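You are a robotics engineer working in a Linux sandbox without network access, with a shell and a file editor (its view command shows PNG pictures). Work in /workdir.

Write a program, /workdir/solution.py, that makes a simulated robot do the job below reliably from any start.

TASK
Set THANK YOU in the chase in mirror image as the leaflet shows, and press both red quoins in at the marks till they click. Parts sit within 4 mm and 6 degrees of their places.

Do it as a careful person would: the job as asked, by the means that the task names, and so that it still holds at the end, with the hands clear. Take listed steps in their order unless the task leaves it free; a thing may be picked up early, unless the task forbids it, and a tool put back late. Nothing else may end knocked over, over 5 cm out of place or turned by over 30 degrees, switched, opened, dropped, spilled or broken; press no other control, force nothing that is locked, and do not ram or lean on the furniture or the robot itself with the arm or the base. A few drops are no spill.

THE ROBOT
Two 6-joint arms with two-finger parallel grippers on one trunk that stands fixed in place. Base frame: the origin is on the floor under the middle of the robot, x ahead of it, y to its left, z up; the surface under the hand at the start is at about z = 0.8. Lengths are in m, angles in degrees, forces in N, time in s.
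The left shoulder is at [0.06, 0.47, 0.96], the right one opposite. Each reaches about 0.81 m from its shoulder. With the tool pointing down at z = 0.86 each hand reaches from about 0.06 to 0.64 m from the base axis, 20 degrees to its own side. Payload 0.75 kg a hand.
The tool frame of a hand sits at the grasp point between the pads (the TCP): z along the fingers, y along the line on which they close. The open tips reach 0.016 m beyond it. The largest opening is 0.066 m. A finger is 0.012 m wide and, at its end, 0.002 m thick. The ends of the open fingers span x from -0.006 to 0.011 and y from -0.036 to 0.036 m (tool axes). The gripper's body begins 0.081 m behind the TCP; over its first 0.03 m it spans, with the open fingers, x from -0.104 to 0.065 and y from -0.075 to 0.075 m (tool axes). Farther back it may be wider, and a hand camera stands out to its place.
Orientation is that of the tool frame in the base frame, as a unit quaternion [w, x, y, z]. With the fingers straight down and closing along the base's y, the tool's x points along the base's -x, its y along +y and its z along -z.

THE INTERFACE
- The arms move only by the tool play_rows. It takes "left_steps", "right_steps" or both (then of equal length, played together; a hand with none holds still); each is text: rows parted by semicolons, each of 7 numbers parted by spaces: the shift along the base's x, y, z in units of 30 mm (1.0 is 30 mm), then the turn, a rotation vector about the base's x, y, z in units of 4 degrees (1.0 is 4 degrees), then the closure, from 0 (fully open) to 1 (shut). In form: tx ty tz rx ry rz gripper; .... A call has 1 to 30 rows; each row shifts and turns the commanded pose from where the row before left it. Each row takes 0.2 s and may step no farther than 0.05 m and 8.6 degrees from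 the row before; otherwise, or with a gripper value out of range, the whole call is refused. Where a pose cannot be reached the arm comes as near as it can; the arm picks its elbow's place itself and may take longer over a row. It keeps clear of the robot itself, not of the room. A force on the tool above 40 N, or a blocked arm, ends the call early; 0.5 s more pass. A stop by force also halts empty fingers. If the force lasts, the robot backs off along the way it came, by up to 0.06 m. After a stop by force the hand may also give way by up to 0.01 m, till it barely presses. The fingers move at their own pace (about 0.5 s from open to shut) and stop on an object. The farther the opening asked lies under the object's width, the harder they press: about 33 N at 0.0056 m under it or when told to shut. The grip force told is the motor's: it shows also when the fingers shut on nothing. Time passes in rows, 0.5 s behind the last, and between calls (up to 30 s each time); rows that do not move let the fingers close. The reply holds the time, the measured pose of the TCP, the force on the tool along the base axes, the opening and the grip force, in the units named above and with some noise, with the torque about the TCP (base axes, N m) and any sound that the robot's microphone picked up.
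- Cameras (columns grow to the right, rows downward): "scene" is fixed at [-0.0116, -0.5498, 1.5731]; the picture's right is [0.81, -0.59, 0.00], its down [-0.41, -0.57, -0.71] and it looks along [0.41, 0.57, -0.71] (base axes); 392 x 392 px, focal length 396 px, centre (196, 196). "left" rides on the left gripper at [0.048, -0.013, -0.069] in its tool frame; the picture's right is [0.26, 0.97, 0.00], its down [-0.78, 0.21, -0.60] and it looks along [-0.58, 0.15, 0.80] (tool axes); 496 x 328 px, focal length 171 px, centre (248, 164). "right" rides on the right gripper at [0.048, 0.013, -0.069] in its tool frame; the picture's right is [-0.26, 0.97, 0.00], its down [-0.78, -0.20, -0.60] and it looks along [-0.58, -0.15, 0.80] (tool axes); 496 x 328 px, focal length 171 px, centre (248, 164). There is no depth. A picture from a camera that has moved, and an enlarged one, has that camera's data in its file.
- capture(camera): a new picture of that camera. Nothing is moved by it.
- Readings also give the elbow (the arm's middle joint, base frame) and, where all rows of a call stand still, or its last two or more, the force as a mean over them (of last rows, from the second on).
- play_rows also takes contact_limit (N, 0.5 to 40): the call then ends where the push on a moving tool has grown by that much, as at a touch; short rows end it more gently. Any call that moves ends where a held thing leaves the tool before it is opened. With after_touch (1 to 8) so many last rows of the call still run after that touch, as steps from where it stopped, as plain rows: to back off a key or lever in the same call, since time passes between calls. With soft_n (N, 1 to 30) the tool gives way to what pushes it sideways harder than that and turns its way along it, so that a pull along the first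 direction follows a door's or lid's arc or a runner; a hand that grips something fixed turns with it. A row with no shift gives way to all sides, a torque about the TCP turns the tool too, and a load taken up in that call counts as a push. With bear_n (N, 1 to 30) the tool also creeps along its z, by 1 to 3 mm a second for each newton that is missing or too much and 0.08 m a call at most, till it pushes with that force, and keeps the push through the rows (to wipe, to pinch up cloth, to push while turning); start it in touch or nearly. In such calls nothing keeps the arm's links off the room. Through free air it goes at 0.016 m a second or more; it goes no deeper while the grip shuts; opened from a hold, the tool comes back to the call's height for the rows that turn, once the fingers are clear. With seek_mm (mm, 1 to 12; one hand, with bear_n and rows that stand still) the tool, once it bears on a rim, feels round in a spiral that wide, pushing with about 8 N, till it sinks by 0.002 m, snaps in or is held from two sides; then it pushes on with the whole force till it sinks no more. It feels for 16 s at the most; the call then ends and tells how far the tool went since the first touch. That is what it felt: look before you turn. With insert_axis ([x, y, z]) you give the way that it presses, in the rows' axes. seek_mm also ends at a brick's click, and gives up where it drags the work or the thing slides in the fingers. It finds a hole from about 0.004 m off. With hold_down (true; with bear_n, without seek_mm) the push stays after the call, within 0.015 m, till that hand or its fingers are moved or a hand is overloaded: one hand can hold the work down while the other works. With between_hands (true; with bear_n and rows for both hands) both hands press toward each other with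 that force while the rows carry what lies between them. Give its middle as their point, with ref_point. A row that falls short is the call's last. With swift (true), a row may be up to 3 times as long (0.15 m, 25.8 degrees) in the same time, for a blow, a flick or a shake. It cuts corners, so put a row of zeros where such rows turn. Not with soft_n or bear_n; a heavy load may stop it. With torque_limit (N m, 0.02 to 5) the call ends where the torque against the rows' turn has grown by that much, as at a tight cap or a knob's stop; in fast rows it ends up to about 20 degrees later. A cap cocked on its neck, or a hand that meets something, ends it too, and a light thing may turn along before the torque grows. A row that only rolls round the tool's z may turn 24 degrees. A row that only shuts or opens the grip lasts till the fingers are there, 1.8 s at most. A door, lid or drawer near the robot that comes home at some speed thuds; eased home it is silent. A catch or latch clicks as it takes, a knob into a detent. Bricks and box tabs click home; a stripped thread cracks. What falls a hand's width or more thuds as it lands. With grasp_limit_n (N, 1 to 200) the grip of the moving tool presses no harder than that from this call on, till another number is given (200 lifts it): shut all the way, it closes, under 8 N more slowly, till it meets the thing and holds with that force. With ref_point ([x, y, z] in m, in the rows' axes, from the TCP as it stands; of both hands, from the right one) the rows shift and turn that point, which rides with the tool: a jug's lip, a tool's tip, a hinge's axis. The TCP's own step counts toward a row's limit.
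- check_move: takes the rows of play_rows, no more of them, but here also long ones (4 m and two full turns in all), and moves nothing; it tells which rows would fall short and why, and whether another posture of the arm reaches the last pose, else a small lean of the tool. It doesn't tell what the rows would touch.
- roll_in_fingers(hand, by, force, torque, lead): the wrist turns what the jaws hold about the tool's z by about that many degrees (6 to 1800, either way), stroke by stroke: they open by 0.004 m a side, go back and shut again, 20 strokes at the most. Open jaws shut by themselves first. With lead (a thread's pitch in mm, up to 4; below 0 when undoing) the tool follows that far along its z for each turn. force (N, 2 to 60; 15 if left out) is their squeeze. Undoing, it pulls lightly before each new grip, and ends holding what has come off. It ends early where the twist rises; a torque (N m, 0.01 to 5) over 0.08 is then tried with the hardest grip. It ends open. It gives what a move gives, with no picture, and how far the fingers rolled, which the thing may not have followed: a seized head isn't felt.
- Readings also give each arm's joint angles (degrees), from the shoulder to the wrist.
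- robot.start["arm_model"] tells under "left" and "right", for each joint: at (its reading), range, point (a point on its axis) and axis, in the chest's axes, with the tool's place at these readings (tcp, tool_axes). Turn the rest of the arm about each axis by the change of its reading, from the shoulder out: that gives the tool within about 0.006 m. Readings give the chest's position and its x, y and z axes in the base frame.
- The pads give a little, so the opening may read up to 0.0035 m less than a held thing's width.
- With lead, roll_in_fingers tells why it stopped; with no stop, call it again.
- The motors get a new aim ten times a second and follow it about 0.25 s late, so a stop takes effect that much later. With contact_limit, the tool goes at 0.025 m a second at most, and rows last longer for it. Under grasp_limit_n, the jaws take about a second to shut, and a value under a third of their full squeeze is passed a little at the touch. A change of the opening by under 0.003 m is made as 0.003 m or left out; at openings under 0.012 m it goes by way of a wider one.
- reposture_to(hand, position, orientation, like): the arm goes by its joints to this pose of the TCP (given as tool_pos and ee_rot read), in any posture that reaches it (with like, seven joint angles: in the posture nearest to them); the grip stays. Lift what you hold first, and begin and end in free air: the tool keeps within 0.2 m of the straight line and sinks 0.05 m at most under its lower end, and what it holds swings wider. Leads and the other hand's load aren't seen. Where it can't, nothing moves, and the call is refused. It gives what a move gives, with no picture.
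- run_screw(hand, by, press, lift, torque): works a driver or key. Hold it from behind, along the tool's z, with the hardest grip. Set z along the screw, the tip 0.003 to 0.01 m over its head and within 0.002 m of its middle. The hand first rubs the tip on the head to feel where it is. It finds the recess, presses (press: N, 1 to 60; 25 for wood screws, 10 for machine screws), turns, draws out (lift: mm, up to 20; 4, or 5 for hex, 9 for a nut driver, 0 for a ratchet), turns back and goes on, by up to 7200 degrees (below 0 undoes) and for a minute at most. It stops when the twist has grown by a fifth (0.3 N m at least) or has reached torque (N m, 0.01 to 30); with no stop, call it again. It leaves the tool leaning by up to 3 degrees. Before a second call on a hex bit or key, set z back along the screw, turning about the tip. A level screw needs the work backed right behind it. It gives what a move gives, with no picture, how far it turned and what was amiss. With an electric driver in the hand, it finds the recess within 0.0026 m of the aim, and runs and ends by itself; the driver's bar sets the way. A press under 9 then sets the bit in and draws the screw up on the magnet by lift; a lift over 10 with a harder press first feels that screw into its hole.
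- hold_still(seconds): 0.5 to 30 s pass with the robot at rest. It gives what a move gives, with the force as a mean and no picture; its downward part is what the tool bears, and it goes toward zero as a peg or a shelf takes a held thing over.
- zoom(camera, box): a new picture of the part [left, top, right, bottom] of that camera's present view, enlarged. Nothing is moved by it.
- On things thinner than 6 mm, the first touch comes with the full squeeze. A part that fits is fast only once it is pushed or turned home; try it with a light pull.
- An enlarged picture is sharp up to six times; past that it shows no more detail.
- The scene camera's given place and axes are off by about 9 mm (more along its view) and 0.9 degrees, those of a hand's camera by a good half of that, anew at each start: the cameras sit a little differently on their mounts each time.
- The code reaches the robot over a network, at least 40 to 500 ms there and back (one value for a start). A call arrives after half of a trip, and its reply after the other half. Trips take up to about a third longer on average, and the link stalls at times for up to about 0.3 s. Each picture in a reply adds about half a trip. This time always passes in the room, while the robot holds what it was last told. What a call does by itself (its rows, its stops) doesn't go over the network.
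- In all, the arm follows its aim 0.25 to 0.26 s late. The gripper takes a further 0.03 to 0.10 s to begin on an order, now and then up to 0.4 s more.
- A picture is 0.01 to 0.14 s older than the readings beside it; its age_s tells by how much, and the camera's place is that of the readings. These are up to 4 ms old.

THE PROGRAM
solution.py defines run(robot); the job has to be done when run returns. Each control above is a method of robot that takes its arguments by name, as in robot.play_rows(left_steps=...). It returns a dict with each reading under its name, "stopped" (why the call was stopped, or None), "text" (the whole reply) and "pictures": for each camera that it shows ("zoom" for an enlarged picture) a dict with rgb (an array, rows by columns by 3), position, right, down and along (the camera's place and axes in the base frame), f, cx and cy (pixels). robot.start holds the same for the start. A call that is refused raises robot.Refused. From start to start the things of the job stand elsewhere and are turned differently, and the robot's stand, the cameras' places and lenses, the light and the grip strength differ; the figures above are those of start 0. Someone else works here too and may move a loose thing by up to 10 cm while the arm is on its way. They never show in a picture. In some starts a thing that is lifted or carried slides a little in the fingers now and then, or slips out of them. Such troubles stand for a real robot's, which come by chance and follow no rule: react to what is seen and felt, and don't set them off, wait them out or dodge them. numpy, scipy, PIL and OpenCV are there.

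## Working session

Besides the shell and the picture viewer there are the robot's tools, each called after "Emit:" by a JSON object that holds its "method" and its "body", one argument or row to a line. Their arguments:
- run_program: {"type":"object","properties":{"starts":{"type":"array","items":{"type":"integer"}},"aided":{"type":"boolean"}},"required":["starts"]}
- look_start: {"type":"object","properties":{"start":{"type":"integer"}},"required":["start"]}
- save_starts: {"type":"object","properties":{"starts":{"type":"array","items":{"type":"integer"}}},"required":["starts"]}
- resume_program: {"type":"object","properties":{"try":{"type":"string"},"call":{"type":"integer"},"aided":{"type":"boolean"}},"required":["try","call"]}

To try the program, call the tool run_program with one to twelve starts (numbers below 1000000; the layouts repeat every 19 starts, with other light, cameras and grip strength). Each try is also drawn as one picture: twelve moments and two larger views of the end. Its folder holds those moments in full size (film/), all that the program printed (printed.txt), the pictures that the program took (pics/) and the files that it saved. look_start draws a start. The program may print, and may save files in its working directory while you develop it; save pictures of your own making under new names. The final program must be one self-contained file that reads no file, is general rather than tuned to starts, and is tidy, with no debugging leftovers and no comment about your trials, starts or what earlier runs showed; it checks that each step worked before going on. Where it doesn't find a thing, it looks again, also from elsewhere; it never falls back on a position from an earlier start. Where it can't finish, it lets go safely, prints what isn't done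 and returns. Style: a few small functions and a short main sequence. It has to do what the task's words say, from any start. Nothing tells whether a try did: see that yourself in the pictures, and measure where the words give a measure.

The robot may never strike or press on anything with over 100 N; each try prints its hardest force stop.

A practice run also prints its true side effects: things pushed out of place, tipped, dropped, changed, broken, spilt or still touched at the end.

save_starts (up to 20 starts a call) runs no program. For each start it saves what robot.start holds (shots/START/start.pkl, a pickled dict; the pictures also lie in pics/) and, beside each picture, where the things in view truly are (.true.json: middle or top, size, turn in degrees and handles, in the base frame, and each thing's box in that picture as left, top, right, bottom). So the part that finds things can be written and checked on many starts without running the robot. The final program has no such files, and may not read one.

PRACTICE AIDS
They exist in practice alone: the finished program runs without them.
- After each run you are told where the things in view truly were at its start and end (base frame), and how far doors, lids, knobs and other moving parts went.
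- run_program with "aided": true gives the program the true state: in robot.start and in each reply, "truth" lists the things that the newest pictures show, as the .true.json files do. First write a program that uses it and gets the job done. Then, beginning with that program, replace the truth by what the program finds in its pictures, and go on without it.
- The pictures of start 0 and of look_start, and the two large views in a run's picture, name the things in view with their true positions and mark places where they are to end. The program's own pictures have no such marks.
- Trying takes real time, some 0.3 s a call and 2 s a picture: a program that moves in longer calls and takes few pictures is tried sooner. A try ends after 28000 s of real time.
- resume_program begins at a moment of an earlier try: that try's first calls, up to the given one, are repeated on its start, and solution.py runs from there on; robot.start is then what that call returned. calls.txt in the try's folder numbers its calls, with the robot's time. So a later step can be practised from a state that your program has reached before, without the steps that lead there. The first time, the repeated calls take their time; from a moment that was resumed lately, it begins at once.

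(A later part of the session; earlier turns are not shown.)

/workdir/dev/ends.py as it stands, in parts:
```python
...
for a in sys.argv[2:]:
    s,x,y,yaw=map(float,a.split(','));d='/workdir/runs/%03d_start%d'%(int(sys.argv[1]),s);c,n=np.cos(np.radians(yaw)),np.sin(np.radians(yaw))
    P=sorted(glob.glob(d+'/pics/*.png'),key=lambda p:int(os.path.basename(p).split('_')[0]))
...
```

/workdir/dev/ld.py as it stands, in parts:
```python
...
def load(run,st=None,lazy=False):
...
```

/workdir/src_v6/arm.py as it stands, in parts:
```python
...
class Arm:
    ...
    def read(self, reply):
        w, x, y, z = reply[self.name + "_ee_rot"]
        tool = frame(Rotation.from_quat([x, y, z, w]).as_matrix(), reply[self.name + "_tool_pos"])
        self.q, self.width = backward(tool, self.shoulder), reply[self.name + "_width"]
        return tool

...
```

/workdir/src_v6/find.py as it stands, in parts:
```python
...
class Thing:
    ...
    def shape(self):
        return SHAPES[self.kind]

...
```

View /workdir/tmp/b.png

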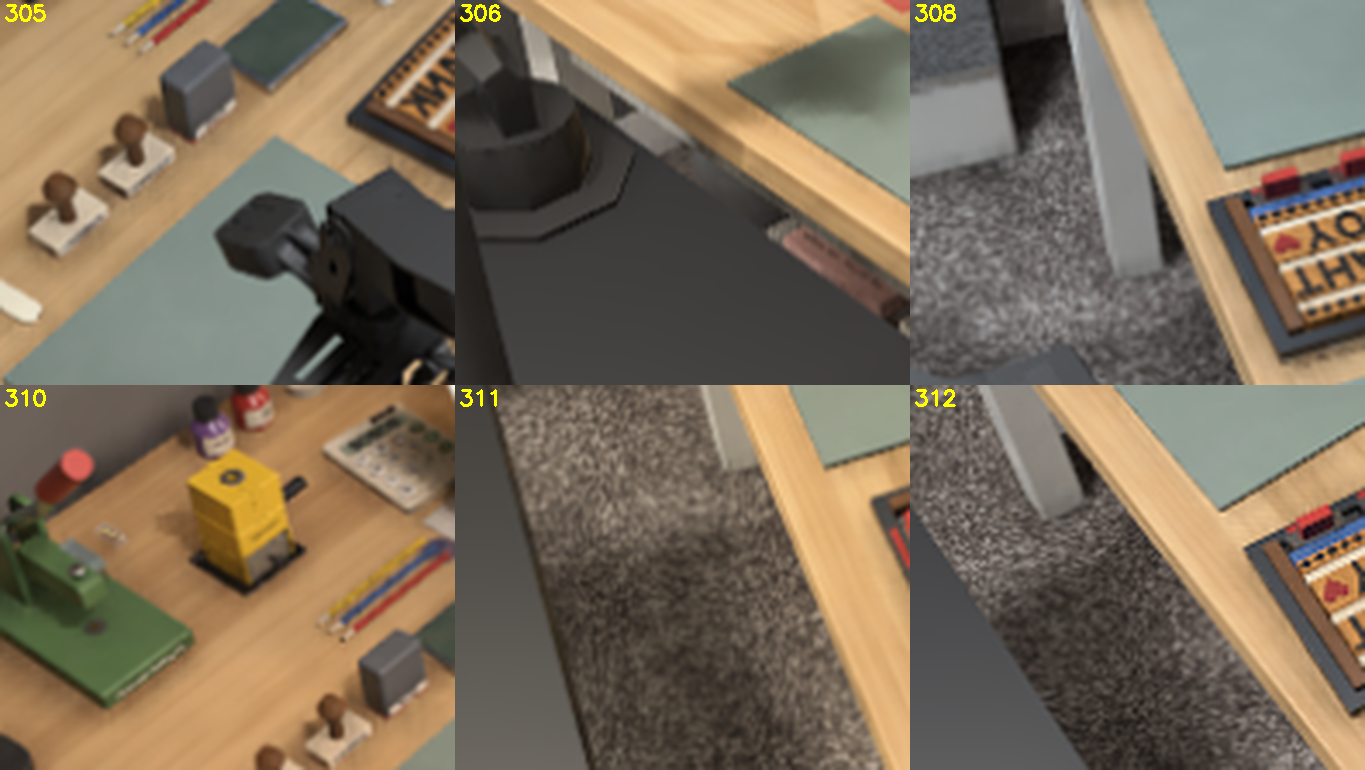

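Emit:
{"method": "run_program", "body": {
  "starts": [304,307,309,316,317,318]
}}

```text
start 304: the program ran to its end; ended at 1230 s after 483 calls; force stops 0; side effects: none; picture: runs/041_start304/film.png
truly, at the start (base frame, m): printing chase middle [0.43, 0.12, 0.809], turned -90.0 degrees; letter t block middle [0.522, 0.422, 0.82], turned 91.0 degrees; letter h block middle [0.519, 0.536, 0.82], turned 59.0 degrees; letter a block middle [0.313, 0.475, 0.816], turned 52.0 degrees; letter n block middle [0.373, 0.239, 0.816], turned 85.0 degrees; letter k block middle [0.316, 0.579, 0.816], turned 28.0 degrees; heart block middle [0.541, 0.363, 0.817], turned 140.0 degrees; letter y block middle [0.342, 0.295, 0.82], turned -149.0 degrees; letter o block middle [0.458, 0.265, 0.82], turned -172.0 degrees; letter u block middle [0.382, 0.421, 0.82], turned 28.0 degrees; heart block middle [0.312, 0.384, 0.815], turned 171.0 degrees; long side stick middle [0.358, -0.02, 0.809], turned -164.0 degrees; long side stick middle [0.435, -0.253, 0.817], turned 5.0 degrees; diamond border middle [0.298, -0.233, 0.806], turned -94.0 degrees; diamond border middle [0.471, -0.327, 0.82], turned -172.0 degrees; pale spacer stick middle [0.422, -0.093, 0.817], turned 5.0 degrees
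truly, at the end (base frame, m): printing chase middle [0.432, 0.121, 0.809], turned -90.0 degrees; letter t block middle [0.47, 0.068, 0.82], turned -90.0 degrees; letter h block middle [0.47, 0.093, 0.82], turned 90.0 degrees; letter a block middle [0.47, 0.12, 0.82], turned -90.0 degrees; letter n block middle [0.47, 0.148, 0.82], turned 90.0 degrees; letter k block middle [0.47, 0.174, 0.82], turned -90.0 degrees; heart block middle [0.426, 0.175, 0.82], turned -90.0 degrees; letter y block middle [0.426, 0.095, 0.82], turned -90.0 degrees; letter o block middle [0.426, 0.122, 0.82], turned 90.0 degrees; letter u block middle [0.426, 0.149, 0.82], turned -90.0 degrees; heart block middle [0.426, 0.068, 0.82], turned -90.0 degrees; long side stick middle [0.432, 0.194, 0.817], turned 0.0 degrees; long side stick middle [0.432, 0.047, 0.817], turned 0.0 degrees; diamond border middle [0.392, 0.121, 0.82], turned -90.0 degrees; diamond border middle [0.503, 0.121, 0.82], turned -90.0 degrees; pale spacer stick middle [0.492, 0.121, 0.817], turned 90.0 degrees
The form is set and both quoins have clicked.

start 307: the program ran to its end; ended at 1181 s after 467 calls; force stops 0; side effects: none; picture: runs/041_start307/film.png
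truly, at the start (base frame, m): printing chase middle [0.388, 0.067, 0.809], turned -91.0 degrees; letter t block middle [0.496, 0.455, 0.819], turned 169.0 degrees; letter h block middle [0.497, 0.394, 0.816], turned 160.0 degrees; letter a block middle [0.378, 0.533, 0.817], turned 58.0 degrees; letter n block middle [0.456, 0.512, 0.82], turned -19.0 degrees; letter k block middle [0.455, 0.336, 0.82], turned -139.0 degrees; heart block middle [0.324, 0.219, 0.82], turned -119.0 degrees; letter y block middle [0.266, 0.328, 0.817], turned -71.0 degrees; letter o block middle [0.38, 0.292, 0.82], turned -64.0 degrees; letter u block middle [0.377, 0.377, 0.82], turned 77.0 degrees; heart block middle [0.358, 0.474, 0.82], turned -75.0 degrees; long side stick middle [0.283, -0.144, 0.817], turned -92.0 degrees; long side stick middle [0.367, -0.274, 0.817], turned -5.0 degrees; diamond border middle [0.377, -0.154, 0.82], turned -5.0 degrees; diamond border middle [0.36, -0.353, 0.82], turned -5.0 degrees; pale spacer stick middle [0.38, -0.114, 0.817], turned -5.0 degrees
truly, at the end (base frame, m): printing chase middle [0.389, 0.068, 0.809], turned -91.0 degrees; letter t block middle [0.426, 0.014, 0.82], turned -91.0 degrees; letter h block middle [0.426, 0.04, 0.82], turned 89.0 degrees; letter a block middle [0.427, 0.067, 0.82], turned -91.0 degrees; letter n block middle [0.427, 0.094, 0.82], turned 89.0 degrees; letter k block middle [0.427, 0.121, 0.82], turned -91.0 degrees; heart block middle [0.382, 0.015, 0.82], turned -91.0 degrees; letter y block middle [0.382, 0.042, 0.82], turned -91.0 degrees; letter o block middle [0.383, 0.069, 0.82], turned -91.0 degrees; letter u block middle [0.383, 0.095, 0.82], turned -91.0 degrees; heart block middle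 [0.383, 0.121, 0.82], turned -91.0 degrees; long side stick middle [0.39, 0.141, 0.817], turned -1.0 degrees; long side stick middle [0.388, -0.006, 0.817], turned -1.0 degrees; diamond border middle [0.349, 0.069, 0.82], turned 89.0 degrees; diamond border middle [0.46, 0.068, 0.82], turned -91.0 degrees; pale spacer stick middle [0.361, 0.069, 0.817], turned 89.0 degrees
The form is set and both quoins have clicked.

start 309: the program ran to its end; ended at 1149 s after 513 calls; force stops 0; side effects: none; picture: runs/041_start309/film.png
truly, at the start (base frame, m): printing chase middle [0.417, 0.099, 0.809], turned -89.0 degrees; letter t block middle [0.46, 0.526, 0.82], turned 8.0 degrees; letter h block middle [0.421, 0.458, 0.82], turned -82.0 degrees; letter a block middle [0.379, 0.523, 0.82], turned -127.0 degrees; letter n block middle [0.471, 0.382, 0.82], turned -164.0 degrees; letter k block middle [0.476, 0.328, 0.82], turned -15.0 degrees; heart block middle [0.3, 0.504, 0.813], turned 86.0 degrees; letter y block middle [0.329, 0.347, 0.82], turned 135.0 degrees; letter o block middle [0.42, 0.579, 0.817], turned -13.0 degrees; letter u block middle [0.377, 0.599, 0.813], turned -107.0 degrees; heart block middle [0.353, 0.238, 0.816], turned -48.0 degrees; long side stick middle [0.427, -0.041, 0.817], turned -1.0 degrees; long side stick middle [0.424, -0.241, 0.817], turned -1.0 degrees; diamond border middle [0.303, -0.156, 0.806], turned -85.0 degrees; diamond border middle [0.391, -0.31, 0.82], turned 175.0 degrees; pale spacer stick middle [0.416, -0.126, 0.817], turned 48.0 degrees
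truly, at the end (base frame, m): printing chase middle [0.419, 0.101, 0.809], turned -89.0 degrees; letter t block middle [0.458, 0.049, 0.82], turned -89.0 degrees; letter h block middle [0.458, 0.074, 0.82], turned -89.0 degrees; letter a block middle [0.457, 0.101, 0.82], turned -89.0 degrees; letter n block middle [0.457, 0.129, 0.82], turned -89.0 degrees; letter k block middle [0.456, 0.155, 0.82], turned -89.0 degrees; heart block middle [0.412, 0.155, 0.82], turned -89.0 degrees; letter y block middle [0.414, 0.075, 0.82], turned -89.0 degrees; letter o block middle [0.413, 0.102, 0.82], turned -89.0 degrees; letter u block middle [0.413, 0.129, 0.82], turned -89.0 degrees; heart block middle [0.414, 0.048, 0.82], turned -89.0 degrees; long side stick middle [0.418, 0.174, 0.817], turned 1.0 degrees; long side stick middle [0.421, 0.027, 0.817], turned 1.0 degrees; diamond border middle [0.38, 0.101, 0.82], turned 91.0 degrees; diamond border middle [0.49, 0.103, 0.82], turned 91.0 degrees; pale spacer stick middle [0.391, 0.101, 0.817], turned 91.0 degrees
The form is set and both quoins have clicked.

start 316: the program ran to its end; ended at 1395 s after 526 calls; force stops 0; side effects: none; picture: runs/041_start316/film.png
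truly, at the start (base frame, m): printing chase middle [0.546, 0.015, 0.809], turned -92.0 degrees; letter t block middle [0.453, 0.22, 0.82], turned 130.0 degrees; letter h block middle [0.443, 0.385, 0.82], turned 111.0 degrees; letter a block middle [0.535, 0.149, 0.82], turned 69.0 degrees; letter n block middle [0.508, 0.305, 0.82], turned -109.0 degrees; letter k block middle [0.622, 0.316, 0.82], turned -112.0 degrees; heart block middle [0.564, 0.307, 0.82], turned 33.0 degrees; letter y block middle [0.647, 0.466, 0.816], turned -73.0 degrees; letter o block middle [0.511, 0.459, 0.82], turned -94.0 degrees; letter u block middle [0.447, 0.332, 0.82], turned 129.0 degrees; heart block middle [0.587, 0.146, 0.82], turned 11.0 degrees; long side stick middle [0.539, -0.162, 0.817], turned 1.0 degrees; long side stick middle [0.443, -0.36, 0.817], turned 97.0 degrees; diamond border middle [0.539, -0.242, 0.82], turned 1.0 degrees; diamond border middle [0.541, -0.442, 0.82], turned 1.0 degrees; pale spacer stick middle [0.539, -0.202, 0.817], turned 1.0 degrees
truly, at the end (base frame, m): printing chase middle [0.547, 0.016, 0.809], turned -92.0 degrees; letter t block middle [0.584, -0.038, 0.82], turned -92.0 degrees; letter h block middle [0.584, -0.012, 0.82], turned 88.0 degrees; letter a block middle [0.585, 0.015, 0.82], turned -92.0 degrees; letter n block middle [0.586, 0.042, 0.82], turned 88.0 degrees; letter k block middle [0.587, 0.069, 0.82], turned -92.0 degrees; heart block middle [0.54, -0.037, 0.82], turned -92.0 degrees; letter y block middle [0.54, -0.01, 0.82], turned -92.0 degrees; letter o block middle [0.541, 0.017, 0.82], turned -92.0 degrees; letter u block middle [0.542, 0.044, 0.82], turned -92.0 degrees; heart block middle [0.543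, 0.07, 0.82], turned -92.0 degrees; long side stick middle [0.55, 0.089, 0.817], turned 178.0 degrees; long side stick middle [0.545, -0.058, 0.817], turned 178.0 degrees; diamond border middle [0.618, 0.015, 0.82], turned 88.0 degrees; diamond border middle [0.508, 0.018, 0.82], turned -92.0 degrees; pale spacer stick middle [0.607, 0.015, 0.817], turned 88.0 degrees
Trying again: the fingers missed the quoin part.
The form is set and both quoins have clicked.

start 317: the program ran to its end; ended at 1279 s after 538 calls; force stops 0; side effects: none; picture: runs/041_start317/film.png
truly, at the start (base frame, m): printing chase middle [0.525, 0.024, 0.809], turned -94.0 degrees; letter t block middle [0.527, 0.274, 0.82], turned -90.0 degrees; letter h block middle [0.419, 0.415, 0.818], turned 112.0 degrees; letter a block middle [0.64, 0.323, 0.817], turned 58.0 degrees; letter n block middle [0.412, 0.187, 0.816], turned -92.0 degrees; letter k block middle [0.492, 0.467, 0.82], turned 172.0 degrees; heart block middle [0.645, 0.396, 0.814], turned -169.0 degrees; letter y block middle [0.416, 0.281, 0.818], turned -69.0 degrees; letter o block middle [0.499, 0.338, 0.82], turned -46.0 degrees; letter u block middle [0.556, 0.368, 0.82], turned 33.0 degrees; heart block middle [0.478, 0.28, 0.82], turned -22.0 degrees; long side stick middle [0.462, -0.095, 0.806], turned -173.0 degrees; long side stick middle [0.515, -0.334, 0.817], turned 0.0 degrees; diamond border middle [0.514, -0.214, 0.82], turned 0.0 degrees; diamond border middle [0.515, -0.414, 0.82], turned 0.0 degrees; pale spacer stick middle [0.514, -0.174, 0.817], turned 0.0 degrees
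truly, at the end (base frame, m): printing chase middle [0.526, 0.025, 0.809], turned -94.0 degrees; letter t block middle [0.56, -0.032, 0.82], turned -94.0 degrees; letter h block middle [0.561, -0.006, 0.82], turned -94.0 degrees; letter a block middle [0.563, 0.021, 0.82], turned -94.0 degrees; letter n block middle [0.565, 0.048, 0.82], turned 86.0 degrees; letter k block middle [0.567, 0.074, 0.82], turned -94.0 degrees; heart block middle [0.523, 0.078, 0.82], turned -94.0 degrees; letter y block middle [0.518, -0.002, 0.82], turned -94.0 degrees; letter o block middle [0.52, 0.026, 0.82], turned -94.0 degrees; letter u block middle [0.521, 0.052, 0.82], turned -94.0 degrees; heart block middle [0.516, -0.028, 0.82], turned -94.0 degrees; long side stick middle [0.531, 0.098, 0.817], turned 176.0 degrees; long side stick middle [0.521, -0.049, 0.817], turned 176.0 degrees; diamond border middle [0.597, 0.019, 0.82], turned 86.0 degrees; diamond border middle [0.486, 0.027, 0.82], turned -94.0 degrees; pale spacer stick middle [0.541, 0.023, 0.817], turned 86.0 degrees
Trying again: the left arm was stopped.
The form is set and both quoins have clicked.

start 318: the program ran to its end; ended at 1305 s after 577 calls; force stops 0; side effects: none; picture: runs/041_start318/film.png
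truly, at the start (base frame, m): printing chase middle [0.506, 0.035, 0.809], turned -91.0 degrees; letter t block middle [0.398, 0.239, 0.812], turned -173.0 degrees; letter h block middle [0.413, 0.403, 0.812], turned 179.0 degrees; letter a block middle [0.642, 0.406, 0.817], turned -86.0 degrees; letter n block middle [0.542, 0.409, 0.82], turned 143.0 degrees; letter k block middle [0.621, 0.463, 0.82], turned -40.0 degrees; heart block middle [0.521, 0.2, 0.82], turned -85.0 degrees; letter y block middle [0.449, 0.498, 0.813], turned -78.0 degrees; letter o block middle [0.583, 0.219, 0.82], turned -29.0 degrees; letter u block middle [0.482, 0.369, 0.82], turned -157.0 degrees; heart block middle [0.475, 0.297, 0.82], turned 96.0 degrees; long side stick middle [0.57, -0.121, 0.817], turned 162.0 degrees; long side stick middle [0.53, -0.33, 0.817], turned 0.0 degrees; diamond border middle [0.53, -0.21, 0.82], turned 0.0 degrees; diamond border middle [0.548, -0.458, 0.806], turned -15.0 degrees; pale spacer stick middle [0.53, -0.17, 0.817], turned 0.0 degrees
truly, at the end (base frame, m): printing chase middle [0.507, 0.032, 0.809], turned -90.0 degrees; letter t block middle [0.545, -0.022, 0.82], turned -90.0 degrees; letter h block middle [0.545, 0.004, 0.82], turned -90.0 degrees; letter a block middle [0.545, 0.031, 0.82], turned -90.0 degrees; letter n block middle [0.545, 0.059, 0.82], turned 90.0 degrees; letter k block middle [0.545, 0.085, 0.82], turned -90.0 degrees; heart block middle [0.501, -0.021, 0.82], turned -90.0 degrees; letter y block middle [0.501, 0.005, 0.82], turned -90.0 degrees; letter o block middle [0.501, 0.033, 0.82], turned -90.0 degrees; letter u block middle [0.501, 0.059, 0.82], turned -90.0 degrees; heart block middle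 [0.501, 0.085, 0.82], turned -90.0 degrees; long side stick middle [0.507, 0.105, 0.817], turned 0.0 degrees; long side stick middle [0.507, -0.041, 0.817], turned 0.0 degrees; diamond border middle [0.578, 0.032, 0.82], turned 90.0 degrees; diamond border middle [0.467, 0.033, 0.82], turned -90.0 degrees; pale spacer stick middle [0.567, 0.032, 0.817], turned 90.0 degrees
The form is set and both quoins have clicked.
```

```bash
cd /workdir && ls runs/041_start304/pics | head -4; python3 - <<'E'
import cv2,glob,json
print(cv2.imread(sorted(glob.glob('/workdir/runs/041_start304/film/*.png'))[-1]).shape)
for p in glob.glob('/workdir/runs/041_start304/pics/*scene*.json')[:1]: print(open(p).read())
E
```

```text
000_left.json
000_left.png
000_right.json
000_right.png
(400, 640, 3)
{"position": [-0.3795, -0.7454, 2.2714], "right": [0.719, -0.695, 0.0], "down": [-0.5479, -0.5667, -0.6154], "along": [0.4277, 0.4424, -0.7883], "f": 538.5, "cx": 196.0, "cy": 196.0, "age_s": 0.098}
```

```bash
cd /workdir && cat > dev/scene_end.py <<'E'
# scene_end.py run:start,x,y ... : the chase in the last scene frame, enlarged -> tmp/b.png
import sys,glob,cv2,json,numpy as np
T=[]
for a in sys.argv[1:]:
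    r,s,x,y=map(float,a.split(',')[:4]);d='/workdir/runs/%03d_start%d'%(r,s);im=cv2.imread(sorted(glob.glob(d+'/film/*.png'))[-1]);J=json.load(open(d+'/pics/000_scene.json'))
    q=np.array([J['right'],J['down'],J['along']])@(np.array([x,y,.82])-J['position']);k=400/392
    u,v=J['f']*k*q[:2]/q[2]+(im.shape[1]/2,im.shape[0]/2);w=int(J['f']*k*.34/q[2])
    c=cv2.resize(cv2.getRectSubPix(im,(w,int(w*.8)),(float(u),float(v))),(380,304),interpolation=cv2.INTER_LANCZOS4);cv2.putText(c,'%d'%s,(4,20),0,.7,(0,255,255),2);T.append(c)
while len(T)%4: T.append(T[0]*0)
cv2.imwrite('/workdir/tmp/b.png',np.vstack([np.hstack(T[i:i+4]) for i in range(0,len(T),4)]))
E
python3 dev/scene_end.py 40,305,.509,.005 40,306,.416,.071 40,308,.543,.017 40,310,.471,.171 40,311,.536,.009 40,312,.459,.011 41,304,.432,.121 41,307,.389,.068 41,309,.419,.101 41,316,.547,.016 41,317,.526,.025 41,318,.507,.032
```

```text
(no output)
```

View /workdir/tmp/b.png

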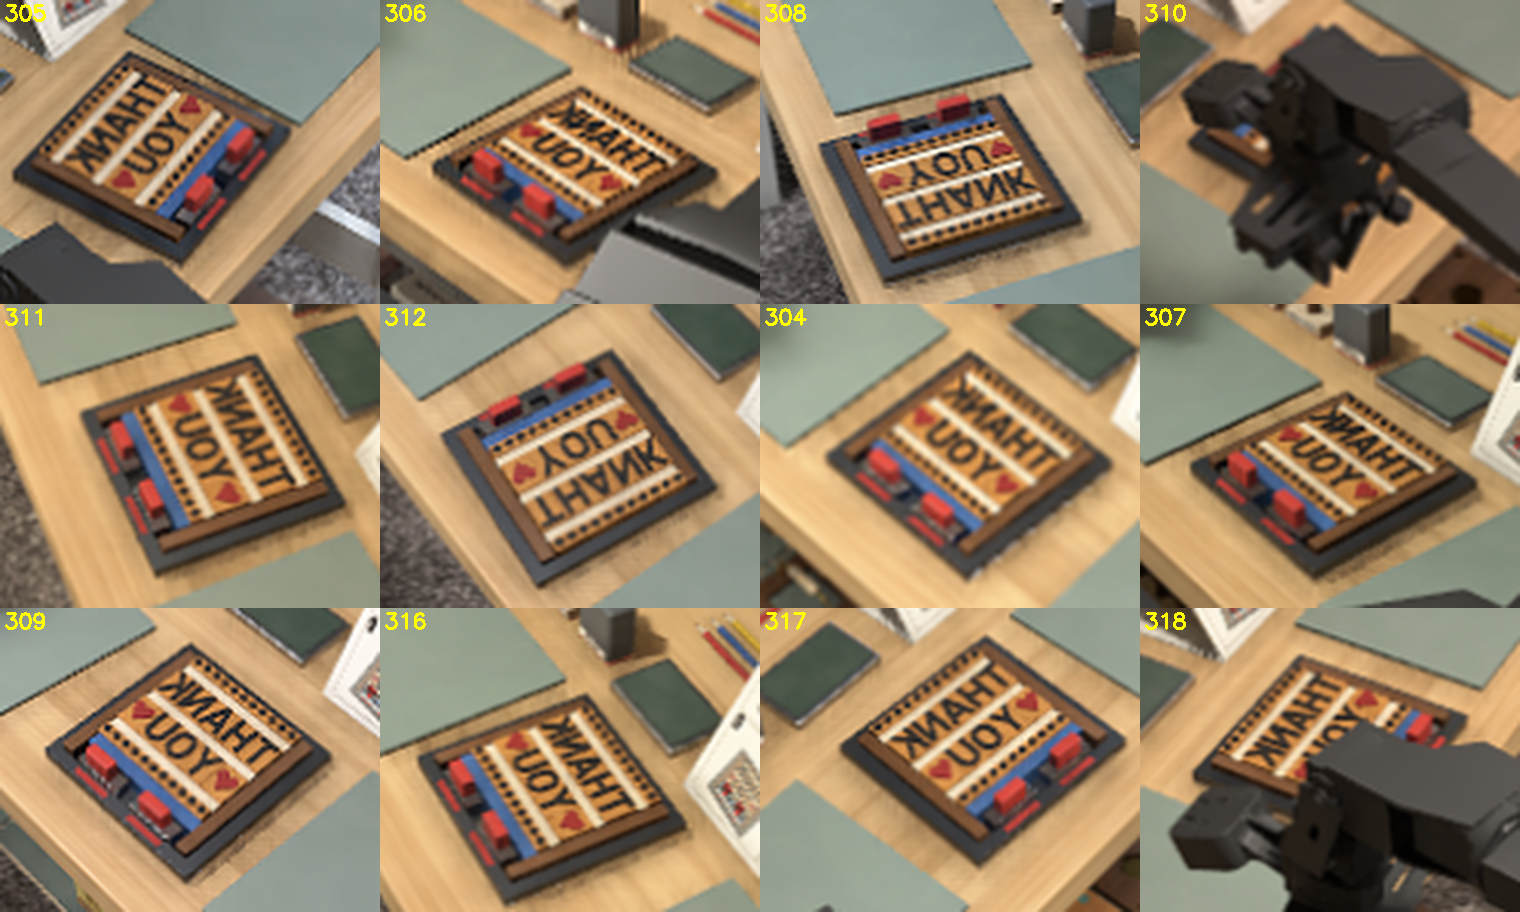

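Emit:
{"method": "run_program", "body": {
  "starts": [313,314,315,319,320,321]
}}

```text
start 313: the program ran to its end; ended at 1323 s after 538 calls; force stops 0; side effects: none; picture: runs/042_start313/film.png
truly, at the start (base frame, m): printing chase middle [0.401, 0.016, 0.809], turned -94.0 degrees; letter t block middle [0.407, 0.247, 0.82], turned 1.0 degrees; letter h block middle [0.321, 0.154, 0.817], turned -117.0 degrees; letter a block middle [0.519, 0.366, 0.82], turned 0.0 degrees; letter n block middle [0.312, 0.478, 0.816], turned 172.0 degrees; letter k block middle [0.499, 0.442, 0.82], turned -45.0 degrees; heart block middle [0.401, 0.369, 0.82], turned 104.0 degrees; letter y block middle [0.324, 0.361, 0.82], turned -84.0 degrees; letter o block middle [0.321, 0.242, 0.82], turned -42.0 degrees; letter u block middle [0.405, 0.186, 0.82], turned 38.0 degrees; heart block middle [0.35, 0.309, 0.82], turned -76.0 degrees; long side stick middle [0.432, -0.144, 0.817], turned -30.0 degrees; long side stick middle [0.43, -0.33, 0.817], turned 0.0 degrees; diamond border middle [0.43, -0.21, 0.82], turned 0.0 degrees; diamond border middle [0.469, -0.405, 0.82], turned -9.0 degrees; pale spacer stick middle [0.313, -0.184, 0.805], turned 93.0 degrees
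truly, at the end (base frame, m): printing chase middle [0.402, 0.016, 0.809], turned -94.0 degrees; letter t block middle [0.436, -0.04, 0.82], turned -94.0 degrees; letter h block middle [0.438, -0.015, 0.82], turned -94.0 degrees; letter a block middle [0.44, 0.012, 0.82], turned -94.0 degrees; letter n block middle [0.442, 0.04, 0.82], turned -94.0 degrees; letter k block middle [0.444, 0.066, 0.82], turned -94.0 degrees; heart block middle [0.392, -0.037, 0.82], turned -94.0 degrees; letter y block middle [0.394, -0.01, 0.82], turned -94.0 degrees; letter o block middle [0.396, 0.017, 0.82], turned 86.0 degrees; letter u block middle [0.398, 0.043, 0.82], turned -94.0 degrees; heart block middle [0.4, 0.07, 0.82], turned -94.0 degrees; long side stick middle [0.396, -0.058, 0.817], turned -4.0 degrees; long side stick middle [0.408, 0.089, 0.817], turned 176.0 degrees; diamond border middle [0.473, 0.011, 0.82], turned 86.0 degrees; diamond border middle [0.363, 0.019, 0.82], turned 86.0 degrees; pale spacer stick middle [0.374, 0.019, 0.817], turned -94.0 degrees
Trying again: the blue part does not stand as it should.
Trying again: there is no way to bring a blue part to its place.
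The form is set and both quoins have clicked.

start 314: the program ran to its end; ended at 1129 s after 472 calls; force stops 0; side effects: none; picture: runs/042_start314/film.png
truly, at the start (base frame, m): printing chase middle [0.406, 0.025, 0.809], turned -89.0 degrees; letter t block middle [0.388, 0.478, 0.817], turned -9.0 degrees; letter h block middle [0.385, 0.408, 0.82], turned 54.0 degrees; letter a block middle [0.442, 0.456, 0.82], turned -6.0 degrees; letter n block middle [0.33, 0.156, 0.82], turned 24.0 degrees; letter k block middle [0.326, 0.483, 0.816], turned 126.0 degrees; heart block middle [0.524, 0.241, 0.82], turned 43.0 degrees; letter y block middle [0.349, 0.319, 0.82], turned -14.0 degrees; letter o block middle [0.443, 0.208, 0.82], turned 5.0 degrees; letter u block middle [0.48, 0.336, 0.82], turned 117.0 degrees; heart block middle [0.365, 0.239, 0.82], turned 143.0 degrees; long side stick middle [0.424, -0.142, 0.817], turned 1.0 degrees; long side stick middle [0.426, -0.342, 0.817], turned 1.0 degrees; diamond border middle [0.425, -0.222, 0.82], turned 1.0 degrees; diamond border middle [0.427, -0.422, 0.82], turned 1.0 degrees; pale spacer stick middle [0.424, -0.182, 0.817], turned 1.0 degrees
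truly, at the end (base frame, m): printing chase middle [0.409, 0.028, 0.809], turned -90.0 degrees; letter t block middle [0.447, -0.026, 0.82], turned -90.0 degrees; letter h block middle [0.447, 0.0, 0.82], turned 90.0 degrees; letter a block middle [0.447, 0.027, 0.82], turned -90.0 degrees; letter n block middle [0.447, 0.055, 0.82], turned -90.0 degrees; letter k block middle [0.447, 0.081, 0.82], turned -90.0 degrees; heart block middle [0.403, 0.081, 0.82], turned -90.0 degrees; letter y block middle [0.403, 0.001, 0.82], turned -90.0 degrees; letter o block middle [0.403, 0.029, 0.82], turned 90.0 degrees; letter u block middle [0.403, 0.055, 0.82], turned -90.0 degrees; heart block middle [0.403, -0.025, 0.82], turned -90.0 degrees; long side stick middle [0.41, -0.046, 0.817], turned -180.0 degrees; long side stick middle [0.409, 0.101, 0.817], turned -180.0 degrees; diamond border middle [0.481, 0.028, 0.82], turned 90.0 degrees; diamond border middle [0.37, 0.029, 0.82], turned -90.0 degrees; pale spacer stick middle [0.381, 0.029, 0.817], turned -90.0 degrees
The form is set and both quoins have clicked.

start 315: the program ran to its end; ended at 1329 s after 557 calls; force stops 0; side effects: none; picture: runs/042_start315/film.png
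truly, at the start (base frame, m): printing chase middle [0.489, 0.119, 0.809], turned -89.0 degrees; letter t block middle [0.524, 0.336, 0.82], turned 128.0 degrees; letter h block middle [0.444, 0.562, 0.82], turned 61.0 degrees; letter a block middle [0.649, 0.435, 0.815], turned 177.0 degrees; letter n block middle [0.416, 0.256, 0.816], turned -174.0 degrees; letter k block middle [0.641, 0.522, 0.819], turned 18.0 degrees; heart block middle [0.457, 0.354, 0.82], turned -66.0 degrees; letter y block middle [0.43, 0.464, 0.82], turned -160.0 degrees; letter o block middle [0.545, 0.24, 0.817], turned 4.0 degrees; letter u block middle [0.485, 0.424, 0.82], turned -150.0 degrees; heart block middle [0.539, 0.422, 0.82], turned 95.0 degrees; long side stick middle [0.53, -0.03, 0.817], turned 0.0 degrees; long side stick middle [0.595, -0.32, 0.817], turned -112.0 degrees; diamond border middle [0.486, -0.108, 0.82], turned -173.0 degrees; diamond border middle [0.507, -0.316, 0.82], turned -78.0 degrees; pale spacer stick middle [0.53, -0.07, 0.817], turned 0.0 degrees
truly, at the end (base frame, m): printing chase middle [0.492, 0.121, 0.809], turned -88.0 degrees; letter t block middle [0.531, 0.068, 0.82], turned -88.0 degrees; letter h block middle [0.53, 0.094, 0.82], turned 92.0 degrees; letter a block middle [0.529, 0.121, 0.82], turned -88.0 degrees; letter n block middle [0.529, 0.149, 0.82], turned -88.0 degrees; letter k block middle [0.528, 0.176, 0.82], turned -88.0 degrees; heart block middle [0.487, 0.068, 0.82], turned -88.0 degrees; letter y block middle [0.486, 0.095, 0.82], turned -88.0 degrees; letter o block middle [0.485, 0.122, 0.82], turned -88.0 degrees; letter u block middle [0.484, 0.148, 0.82], turned -88.0 degrees; heart block middle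 [0.484, 0.174, 0.82], turned -88.0 degrees; long side stick middle [0.489, 0.194, 0.817], turned 2.0 degrees; long side stick middle [0.494, 0.047, 0.817], turned 2.0 degrees; diamond border middle [0.452, 0.12, 0.82], turned -88.0 degrees; diamond border middle [0.563, 0.123, 0.82], turned 92.0 degrees; pale spacer stick middle [0.551, 0.123, 0.817], turned -88.0 degrees
Trying again: the left arm was stopped on its way.
The form is set and both quoins have clicked.

start 319: the program ran to its end; ended at 1224 s after 509 calls; force stops 0; side effects: none; picture: runs/042_start319/film.png
truly, at the start (base frame, m): printing chase middle [0.427, -0.039, 0.809], turned -96.0 degrees; letter t block middle [0.361, 0.319, 0.82], turned 146.0 degrees; letter h block middle [0.336, 0.387, 0.82], turned 121.0 degrees; letter a block middle [0.422, 0.111, 0.82], turned -162.0 degrees; letter n block middle [0.371, 0.255, 0.82], turned 113.0 degrees; letter k block middle [0.362, 0.089, 0.817], turned 107.0 degrees; heart block middle [0.562, 0.18, 0.813], turned -164.0 degrees; letter y block middle [0.39, 0.386, 0.82], turned 168.0 degrees; letter o block middle [0.418, 0.195, 0.82], turned 3.0 degrees; heart block middle [0.49, 0.249, 0.82], turned 71.0 degrees; long side stick middle [0.415, -0.181, 0.817], turned 2.0 degrees; long side stick middle [0.423, -0.38, 0.817], turned 2.0 degrees; diamond border middle [0.418, -0.261, 0.82], turned 2.0 degrees; diamond border middle [0.453, -0.463, 0.82], turned -1.0 degrees; pale spacer stick middle [0.417, -0.221, 0.817], turned 2.0 degrees; pale spacer stick middle [0.422, -0.341, 0.817], turned 2.0 degrees
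truly, at the end (base frame, m): printing chase middle [0.428, -0.037, 0.809], turned -96.0 degrees; letter t block middle [0.459, -0.094, 0.82], turned -96.0 degrees; letter h block middle [0.462, -0.068, 0.82], turned -96.0 degrees; letter a block middle [0.465, -0.042, 0.82], turned -96.0 degrees; letter n block middle [0.468, -0.014, 0.82], turned -96.0 degrees; letter k block middle [0.471, 0.012, 0.82], turned -96.0 degrees; heart block middle [0.428, 0.017, 0.82], turned -96.0 degrees; letter y block middle [0.419, -0.062, 0.82], turned -96.0 degrees; letter o block middle [0.422, -0.035, 0.82], turned 84.0 degrees; letter u block middle [0.425, -0.009, 0.82], turned -96.0 degrees; heart block middle [0.416, -0.089, 0.82], turned -96.0 degrees; long side stick middle [0.436, 0.036, 0.817], turned -6.0 degrees; long side stick middle [0.42, -0.11, 0.817], turned -6.0 degrees; diamond border middle [0.498, -0.044, 0.82], turned -96.0 degrees; diamond border middle [0.388, -0.032, 0.82], turned 84.0 degrees; pale spacer stick middle [0.444, -0.038, 0.817], turned 84.0 degrees
Trying again: the heart part is not where it was.
The form is set and both quoins have clicked.

start 320: the program ran to its end; ended at 1173 s after 483 calls; force stops 0; side effects: none; picture: runs/042_start320/film.png
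truly, at the start (base frame, m): printing chase middle [0.439, 0.051, 0.809], turned -90.0 degrees; letter t block middle [0.452, 0.376, 0.82], turned 38.0 degrees; letter h block middle [0.41, 0.288, 0.82], turned 150.0 degrees; letter a block middle [0.588, 0.229, 0.812], turned 154.0 degrees; letter n block middle [0.404, 0.204, 0.817], turned 126.0 degrees; letter k block middle [0.455, 0.516, 0.82], turned -46.0 degrees; heart block middle [0.462, 0.451, 0.82], turned -36.0 degrees; letter y block middle [0.483, 0.222, 0.82], turned -40.0 degrees; letter o block middle [0.529, 0.39, 0.82], turned -34.0 degrees; letter u block middle [0.395, 0.529, 0.82], turned 82.0 degrees; heart block middle [0.391, 0.353, 0.82], turned 163.0 degrees; long side stick middle [0.5, -0.11, 0.817], turned -174.0 degrees; long side stick middle [0.484, -0.306, 0.817], turned 4.0 degrees; diamond border middle [0.475, -0.187, 0.82], turned 4.0 degrees; diamond border middle [0.49, -0.386, 0.82], turned 4.0 degrees; pale spacer stick middle [0.381, -0.161, 0.817], turned -90.0 degrees
truly, at the end (base frame, m): printing chase middle [0.441, 0.05, 0.809], turned -91.0 degrees; letter t block middle [0.478, -0.003, 0.82], turned -91.0 degrees; letter h block middle [0.478, 0.023, 0.82], turned -91.0 degrees; letter a block middle [0.479, 0.05, 0.82], turned -91.0 degrees; letter n block middle [0.479, 0.077, 0.82], turned 89.0 degrees; letter k block middle [0.48, 0.104, 0.82], turned -91.0 degrees; heart block middle [0.436, 0.105, 0.82], turned -91.0 degrees; letter y block middle [0.435, 0.025, 0.82], turned -91.0 degrees; letter o block middle [0.435, 0.052, 0.82], turned 89.0 degrees; letter u block middle [0.435, 0.079, 0.82], turned -91.0 degrees; heart block middle [0.434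, -0.002, 0.82], turned -91.0 degrees; long side stick middle [0.442, 0.124, 0.817], turned 179.0 degrees; long side stick middle [0.44, -0.023, 0.817], turned 179.0 degrees; diamond border middle [0.512, 0.05, 0.82], turned 89.0 degrees; diamond border middle [0.401, 0.052, 0.82], turned -91.0 degrees; pale spacer stick middle [0.501, 0.05, 0.817], turned -91.0 degrees
The form is set and both quoins have clicked.

start 321: the program ran to its end; ended at 1744 s after 746 calls; force stops 0; side effects: none; picture: runs/042_start321/film.png
truly, at the start (base frame, m): printing chase middle [0.564, 0.025, 0.809], turned -90.0 degrees; letter t block middle [0.512, 0.374, 0.82], turned 101.0 degrees; letter h block middle [0.461, 0.451, 0.816], turned 3.0 degrees; letter a block middle [0.669, 0.355, 0.82], turned 147.0 degrees; letter n block middle [0.523, 0.454, 0.82], turned -132.0 degrees; letter k block middle [0.694, 0.47, 0.812], turned -169.0 degrees; heart block middle [0.473, 0.308, 0.82], turned -105.0 degrees; letter y block middle [0.622, 0.278, 0.82], turned -33.0 degrees; letter o block middle [0.563, 0.164, 0.82], turned 90.0 degrees; letter u block middle [0.58, 0.369, 0.82], turned -145.0 degrees; heart block middle [0.468, 0.216, 0.82], turned -67.0 degrees; long side stick middle [0.588, -0.147, 0.817], turned -2.0 degrees; long side stick middle [0.581, -0.347, 0.817], turned -2.0 degrees; diamond border middle [0.449, -0.274, 0.806], turned 96.0 degrees; diamond border middle [0.539, -0.44, 0.82], turned 174.0 degrees; pale spacer stick middle [0.586, -0.187, 0.817], turned -2.0 degrees
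truly, at the end (base frame, m): printing chase middle [0.565, 0.024, 0.809], turned -90.0 degrees; letter t block middle [0.603, -0.03, 0.82], turned -90.0 degrees; letter h block middle [0.603, -0.004, 0.82], turned 90.0 degrees; letter a block middle [0.603, 0.023, 0.82], turned -90.0 degrees; letter n block middle [0.603, 0.051, 0.82], turned 90.0 degrees; letter k block middle [0.602, 0.077, 0.82], turned -90.0 degrees; heart block middle [0.559, -0.029, 0.82], turned -90.0 degrees; letter y block middle [0.559, -0.003, 0.82], turned -90.0 degrees; letter o block middle [0.559, 0.024, 0.82], turned 90.0 degrees; letter u block middle [0.559, 0.051, 0.82], turned -90.0 degrees; heart block middle [0.558, 0.077, 0.82], turned -90.0 degrees; long side stick middle [0.565, 0.097, 0.817], turned -180.0 degrees; long side stick middle [0.566, -0.05, 0.817], turned 0.0 degrees; diamond border middle [0.526, 0.022, 0.82], turned 90.0 degrees; diamond border middle [0.636, 0.025, 0.82], turned -90.0 degrees; pale spacer stick middle [0.625, 0.025, 0.817], turned 90.0 degrees
Trying again: the border part did not go in.
Trying again: the border part did not go in.
Trying again: the border part does not stand as it should.
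Trying again: the right arm was stopped on its way.
Trying again: the quoin part did not go in.
Trying again: the left arm was stopped.
The form is set and both quoins have clicked.
```

```bash
cd /workdir; python3 dev/scene_end.py 42,313,.402,.016 42,314,.409,.028 42,315,.492,.121 42,319,.428,-.037 42,320,.441,.05 42,321,.565,.024; K=6 python3 dev/ends.py 41 318,.507,.032,-90; cp tmp/a.png tmp/c.png;  K=6 python3 dev/ends.py 42 313,.402,.016,-94 321,.565,.024,-90; python3 - <<'E'
import cv2,numpy as np
a,b,c=[cv2.imread('/workdir/tmp/%s.png'%n) for n in 'abc']
r=np.hstack([a,c[:,:400]]);cv2.imwrite('/workdir/tmp/a.png',np.vstack([b,r]))
E
ls runs/042_start313/pics | wc -l; ls runs/042_start313/film
```

```text
418
00_0s.png
01_43s.png
02_95s.png
03_142s.png
04_216s.png
05_298s.png
06_423s.png
07_592s.png
08_827s.png
09_968s.png
10_1134s.png
11_1323s.png
```

View /workdir/tmp/a.png

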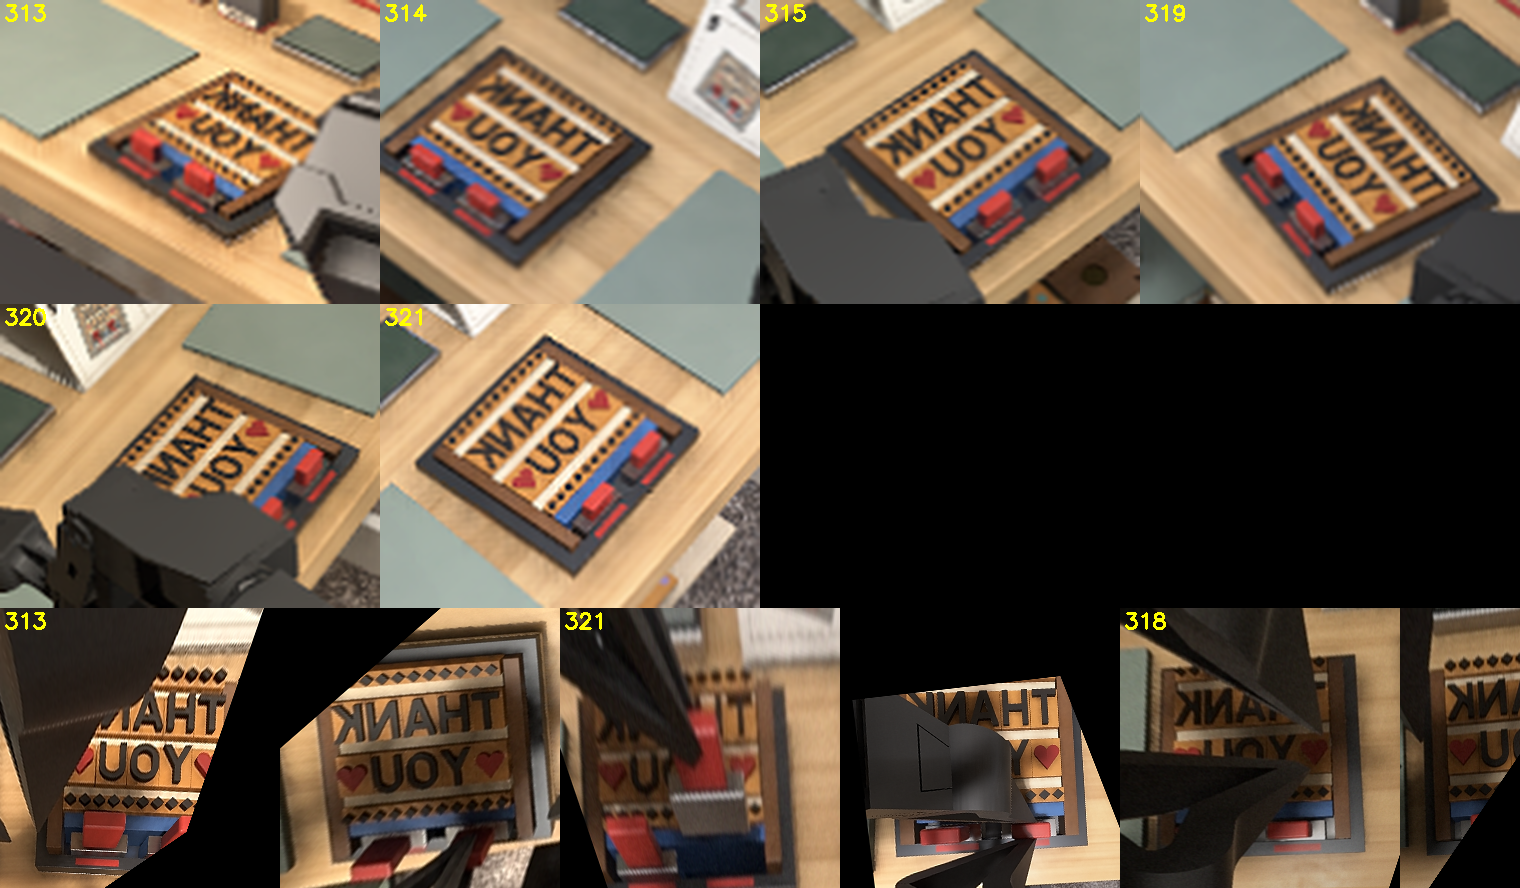

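```bash
cd /workdir && cat > dev/pics.py <<'E'
# pics.py run start from to step cols : contact sheet of the program's pictures -> tmp/a.png
import sys,glob,cv2,os,numpy as np
r,s,a,b,st,cols=map(int,sys.argv[1:7]);w=int(os.environ.get('PW',250))
P=sorted(glob.glob('/workdir/runs/%03d_start%d/pics/*.png'%(r,s)),key=lambda p:int(os.path.basename(p).split('_')[0]));print(len(P))
T=[]
for i in list(range(len(P)))[a:b or None:st]:
    im=cv2.imread(P[i]);h=im.shape[0];im=im[:int(h*.72),int(im.shape[1]*.14):int(im.shape[1]*.86)]
    im=cv2.resize(im,(w,int(w*.66)),interpolation=cv2.INTER_AREA);cv2.putText(im,'%d %s'%(i,os.path.basename(P[i])[:5]),(2,13),0,.45,(0,255,255),1);T.append(im)
while len(T)%cols: T.append(T[0]*0)
cv2.imwrite('/workdir/tmp/a.png',np.vstack([np.hstack(T[i:i+cols]) for i in range(0,len(T),cols)]))
E
python3 dev/pics.py 42 313 -62 -20 1 7
```

```text
209
```

View /workdir/tmp/a.png

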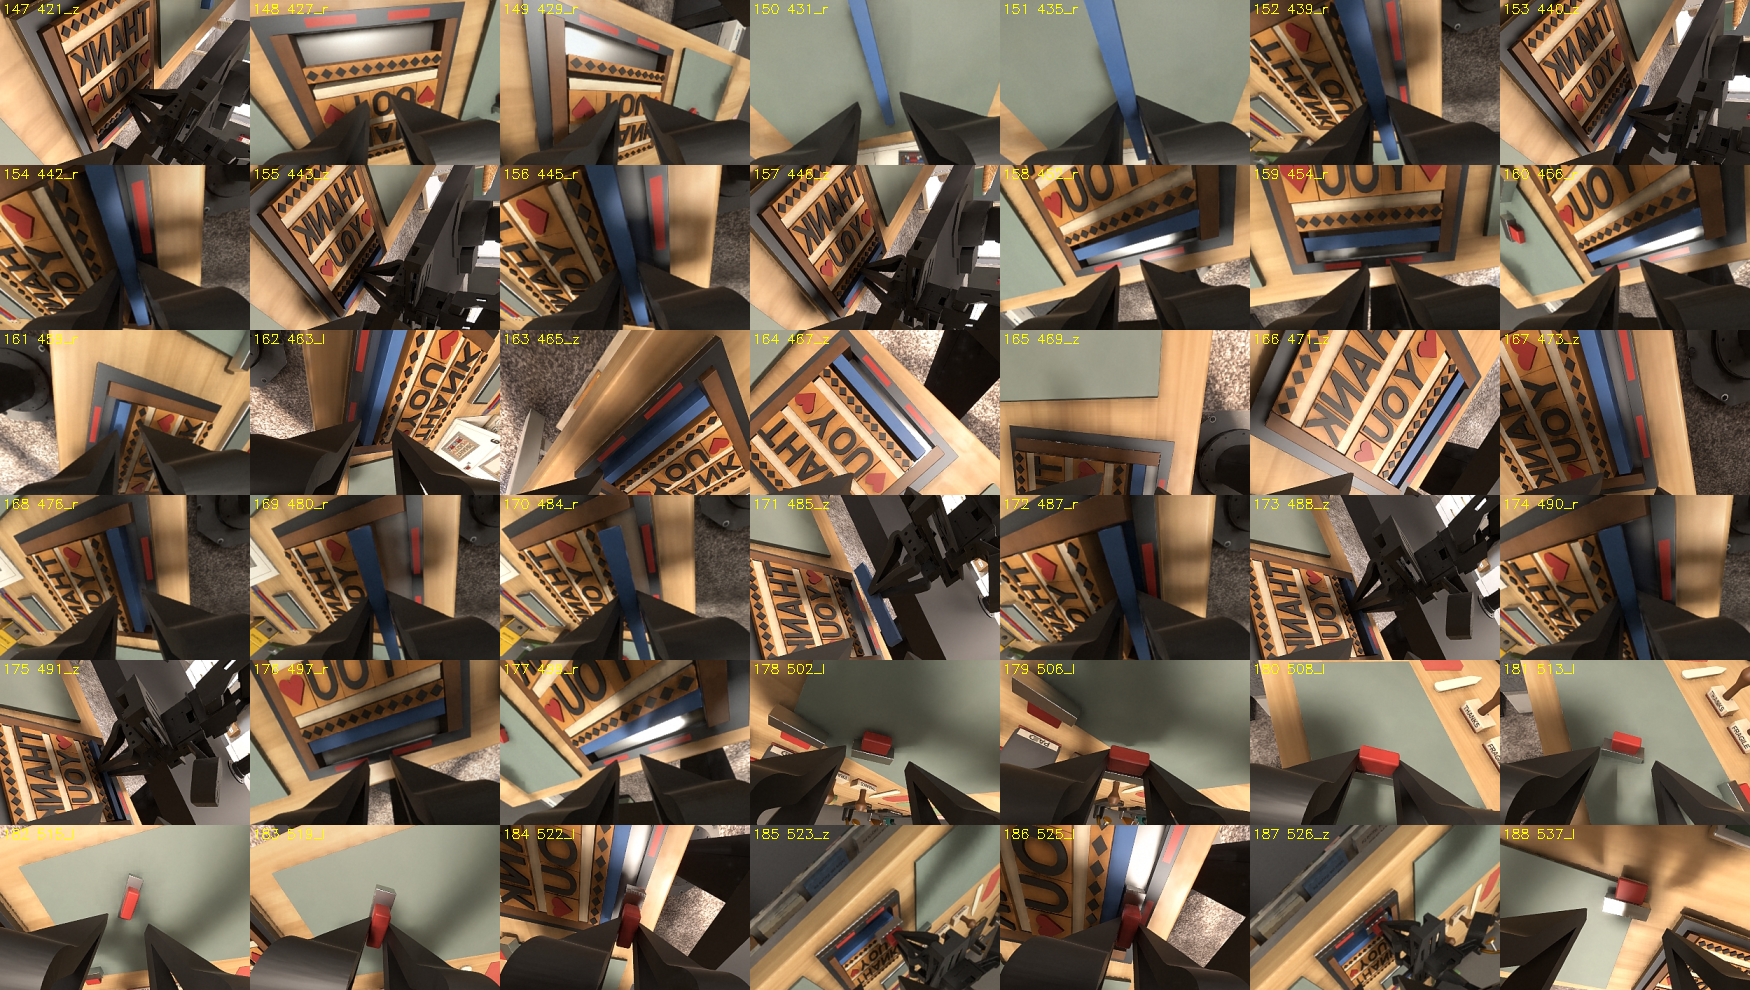

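Emit:
{"method": "save_starts", "body": {
  "starts": [313,321]
}}

```text
shots/313: start.pkl, pics/000_scene.true.json, pics/000_right.true.json, pics/000_left.true.json
shots/321: start.pkl, pics/000_scene.true.json, pics/000_right.true.json, pics/000_left.true.json
```

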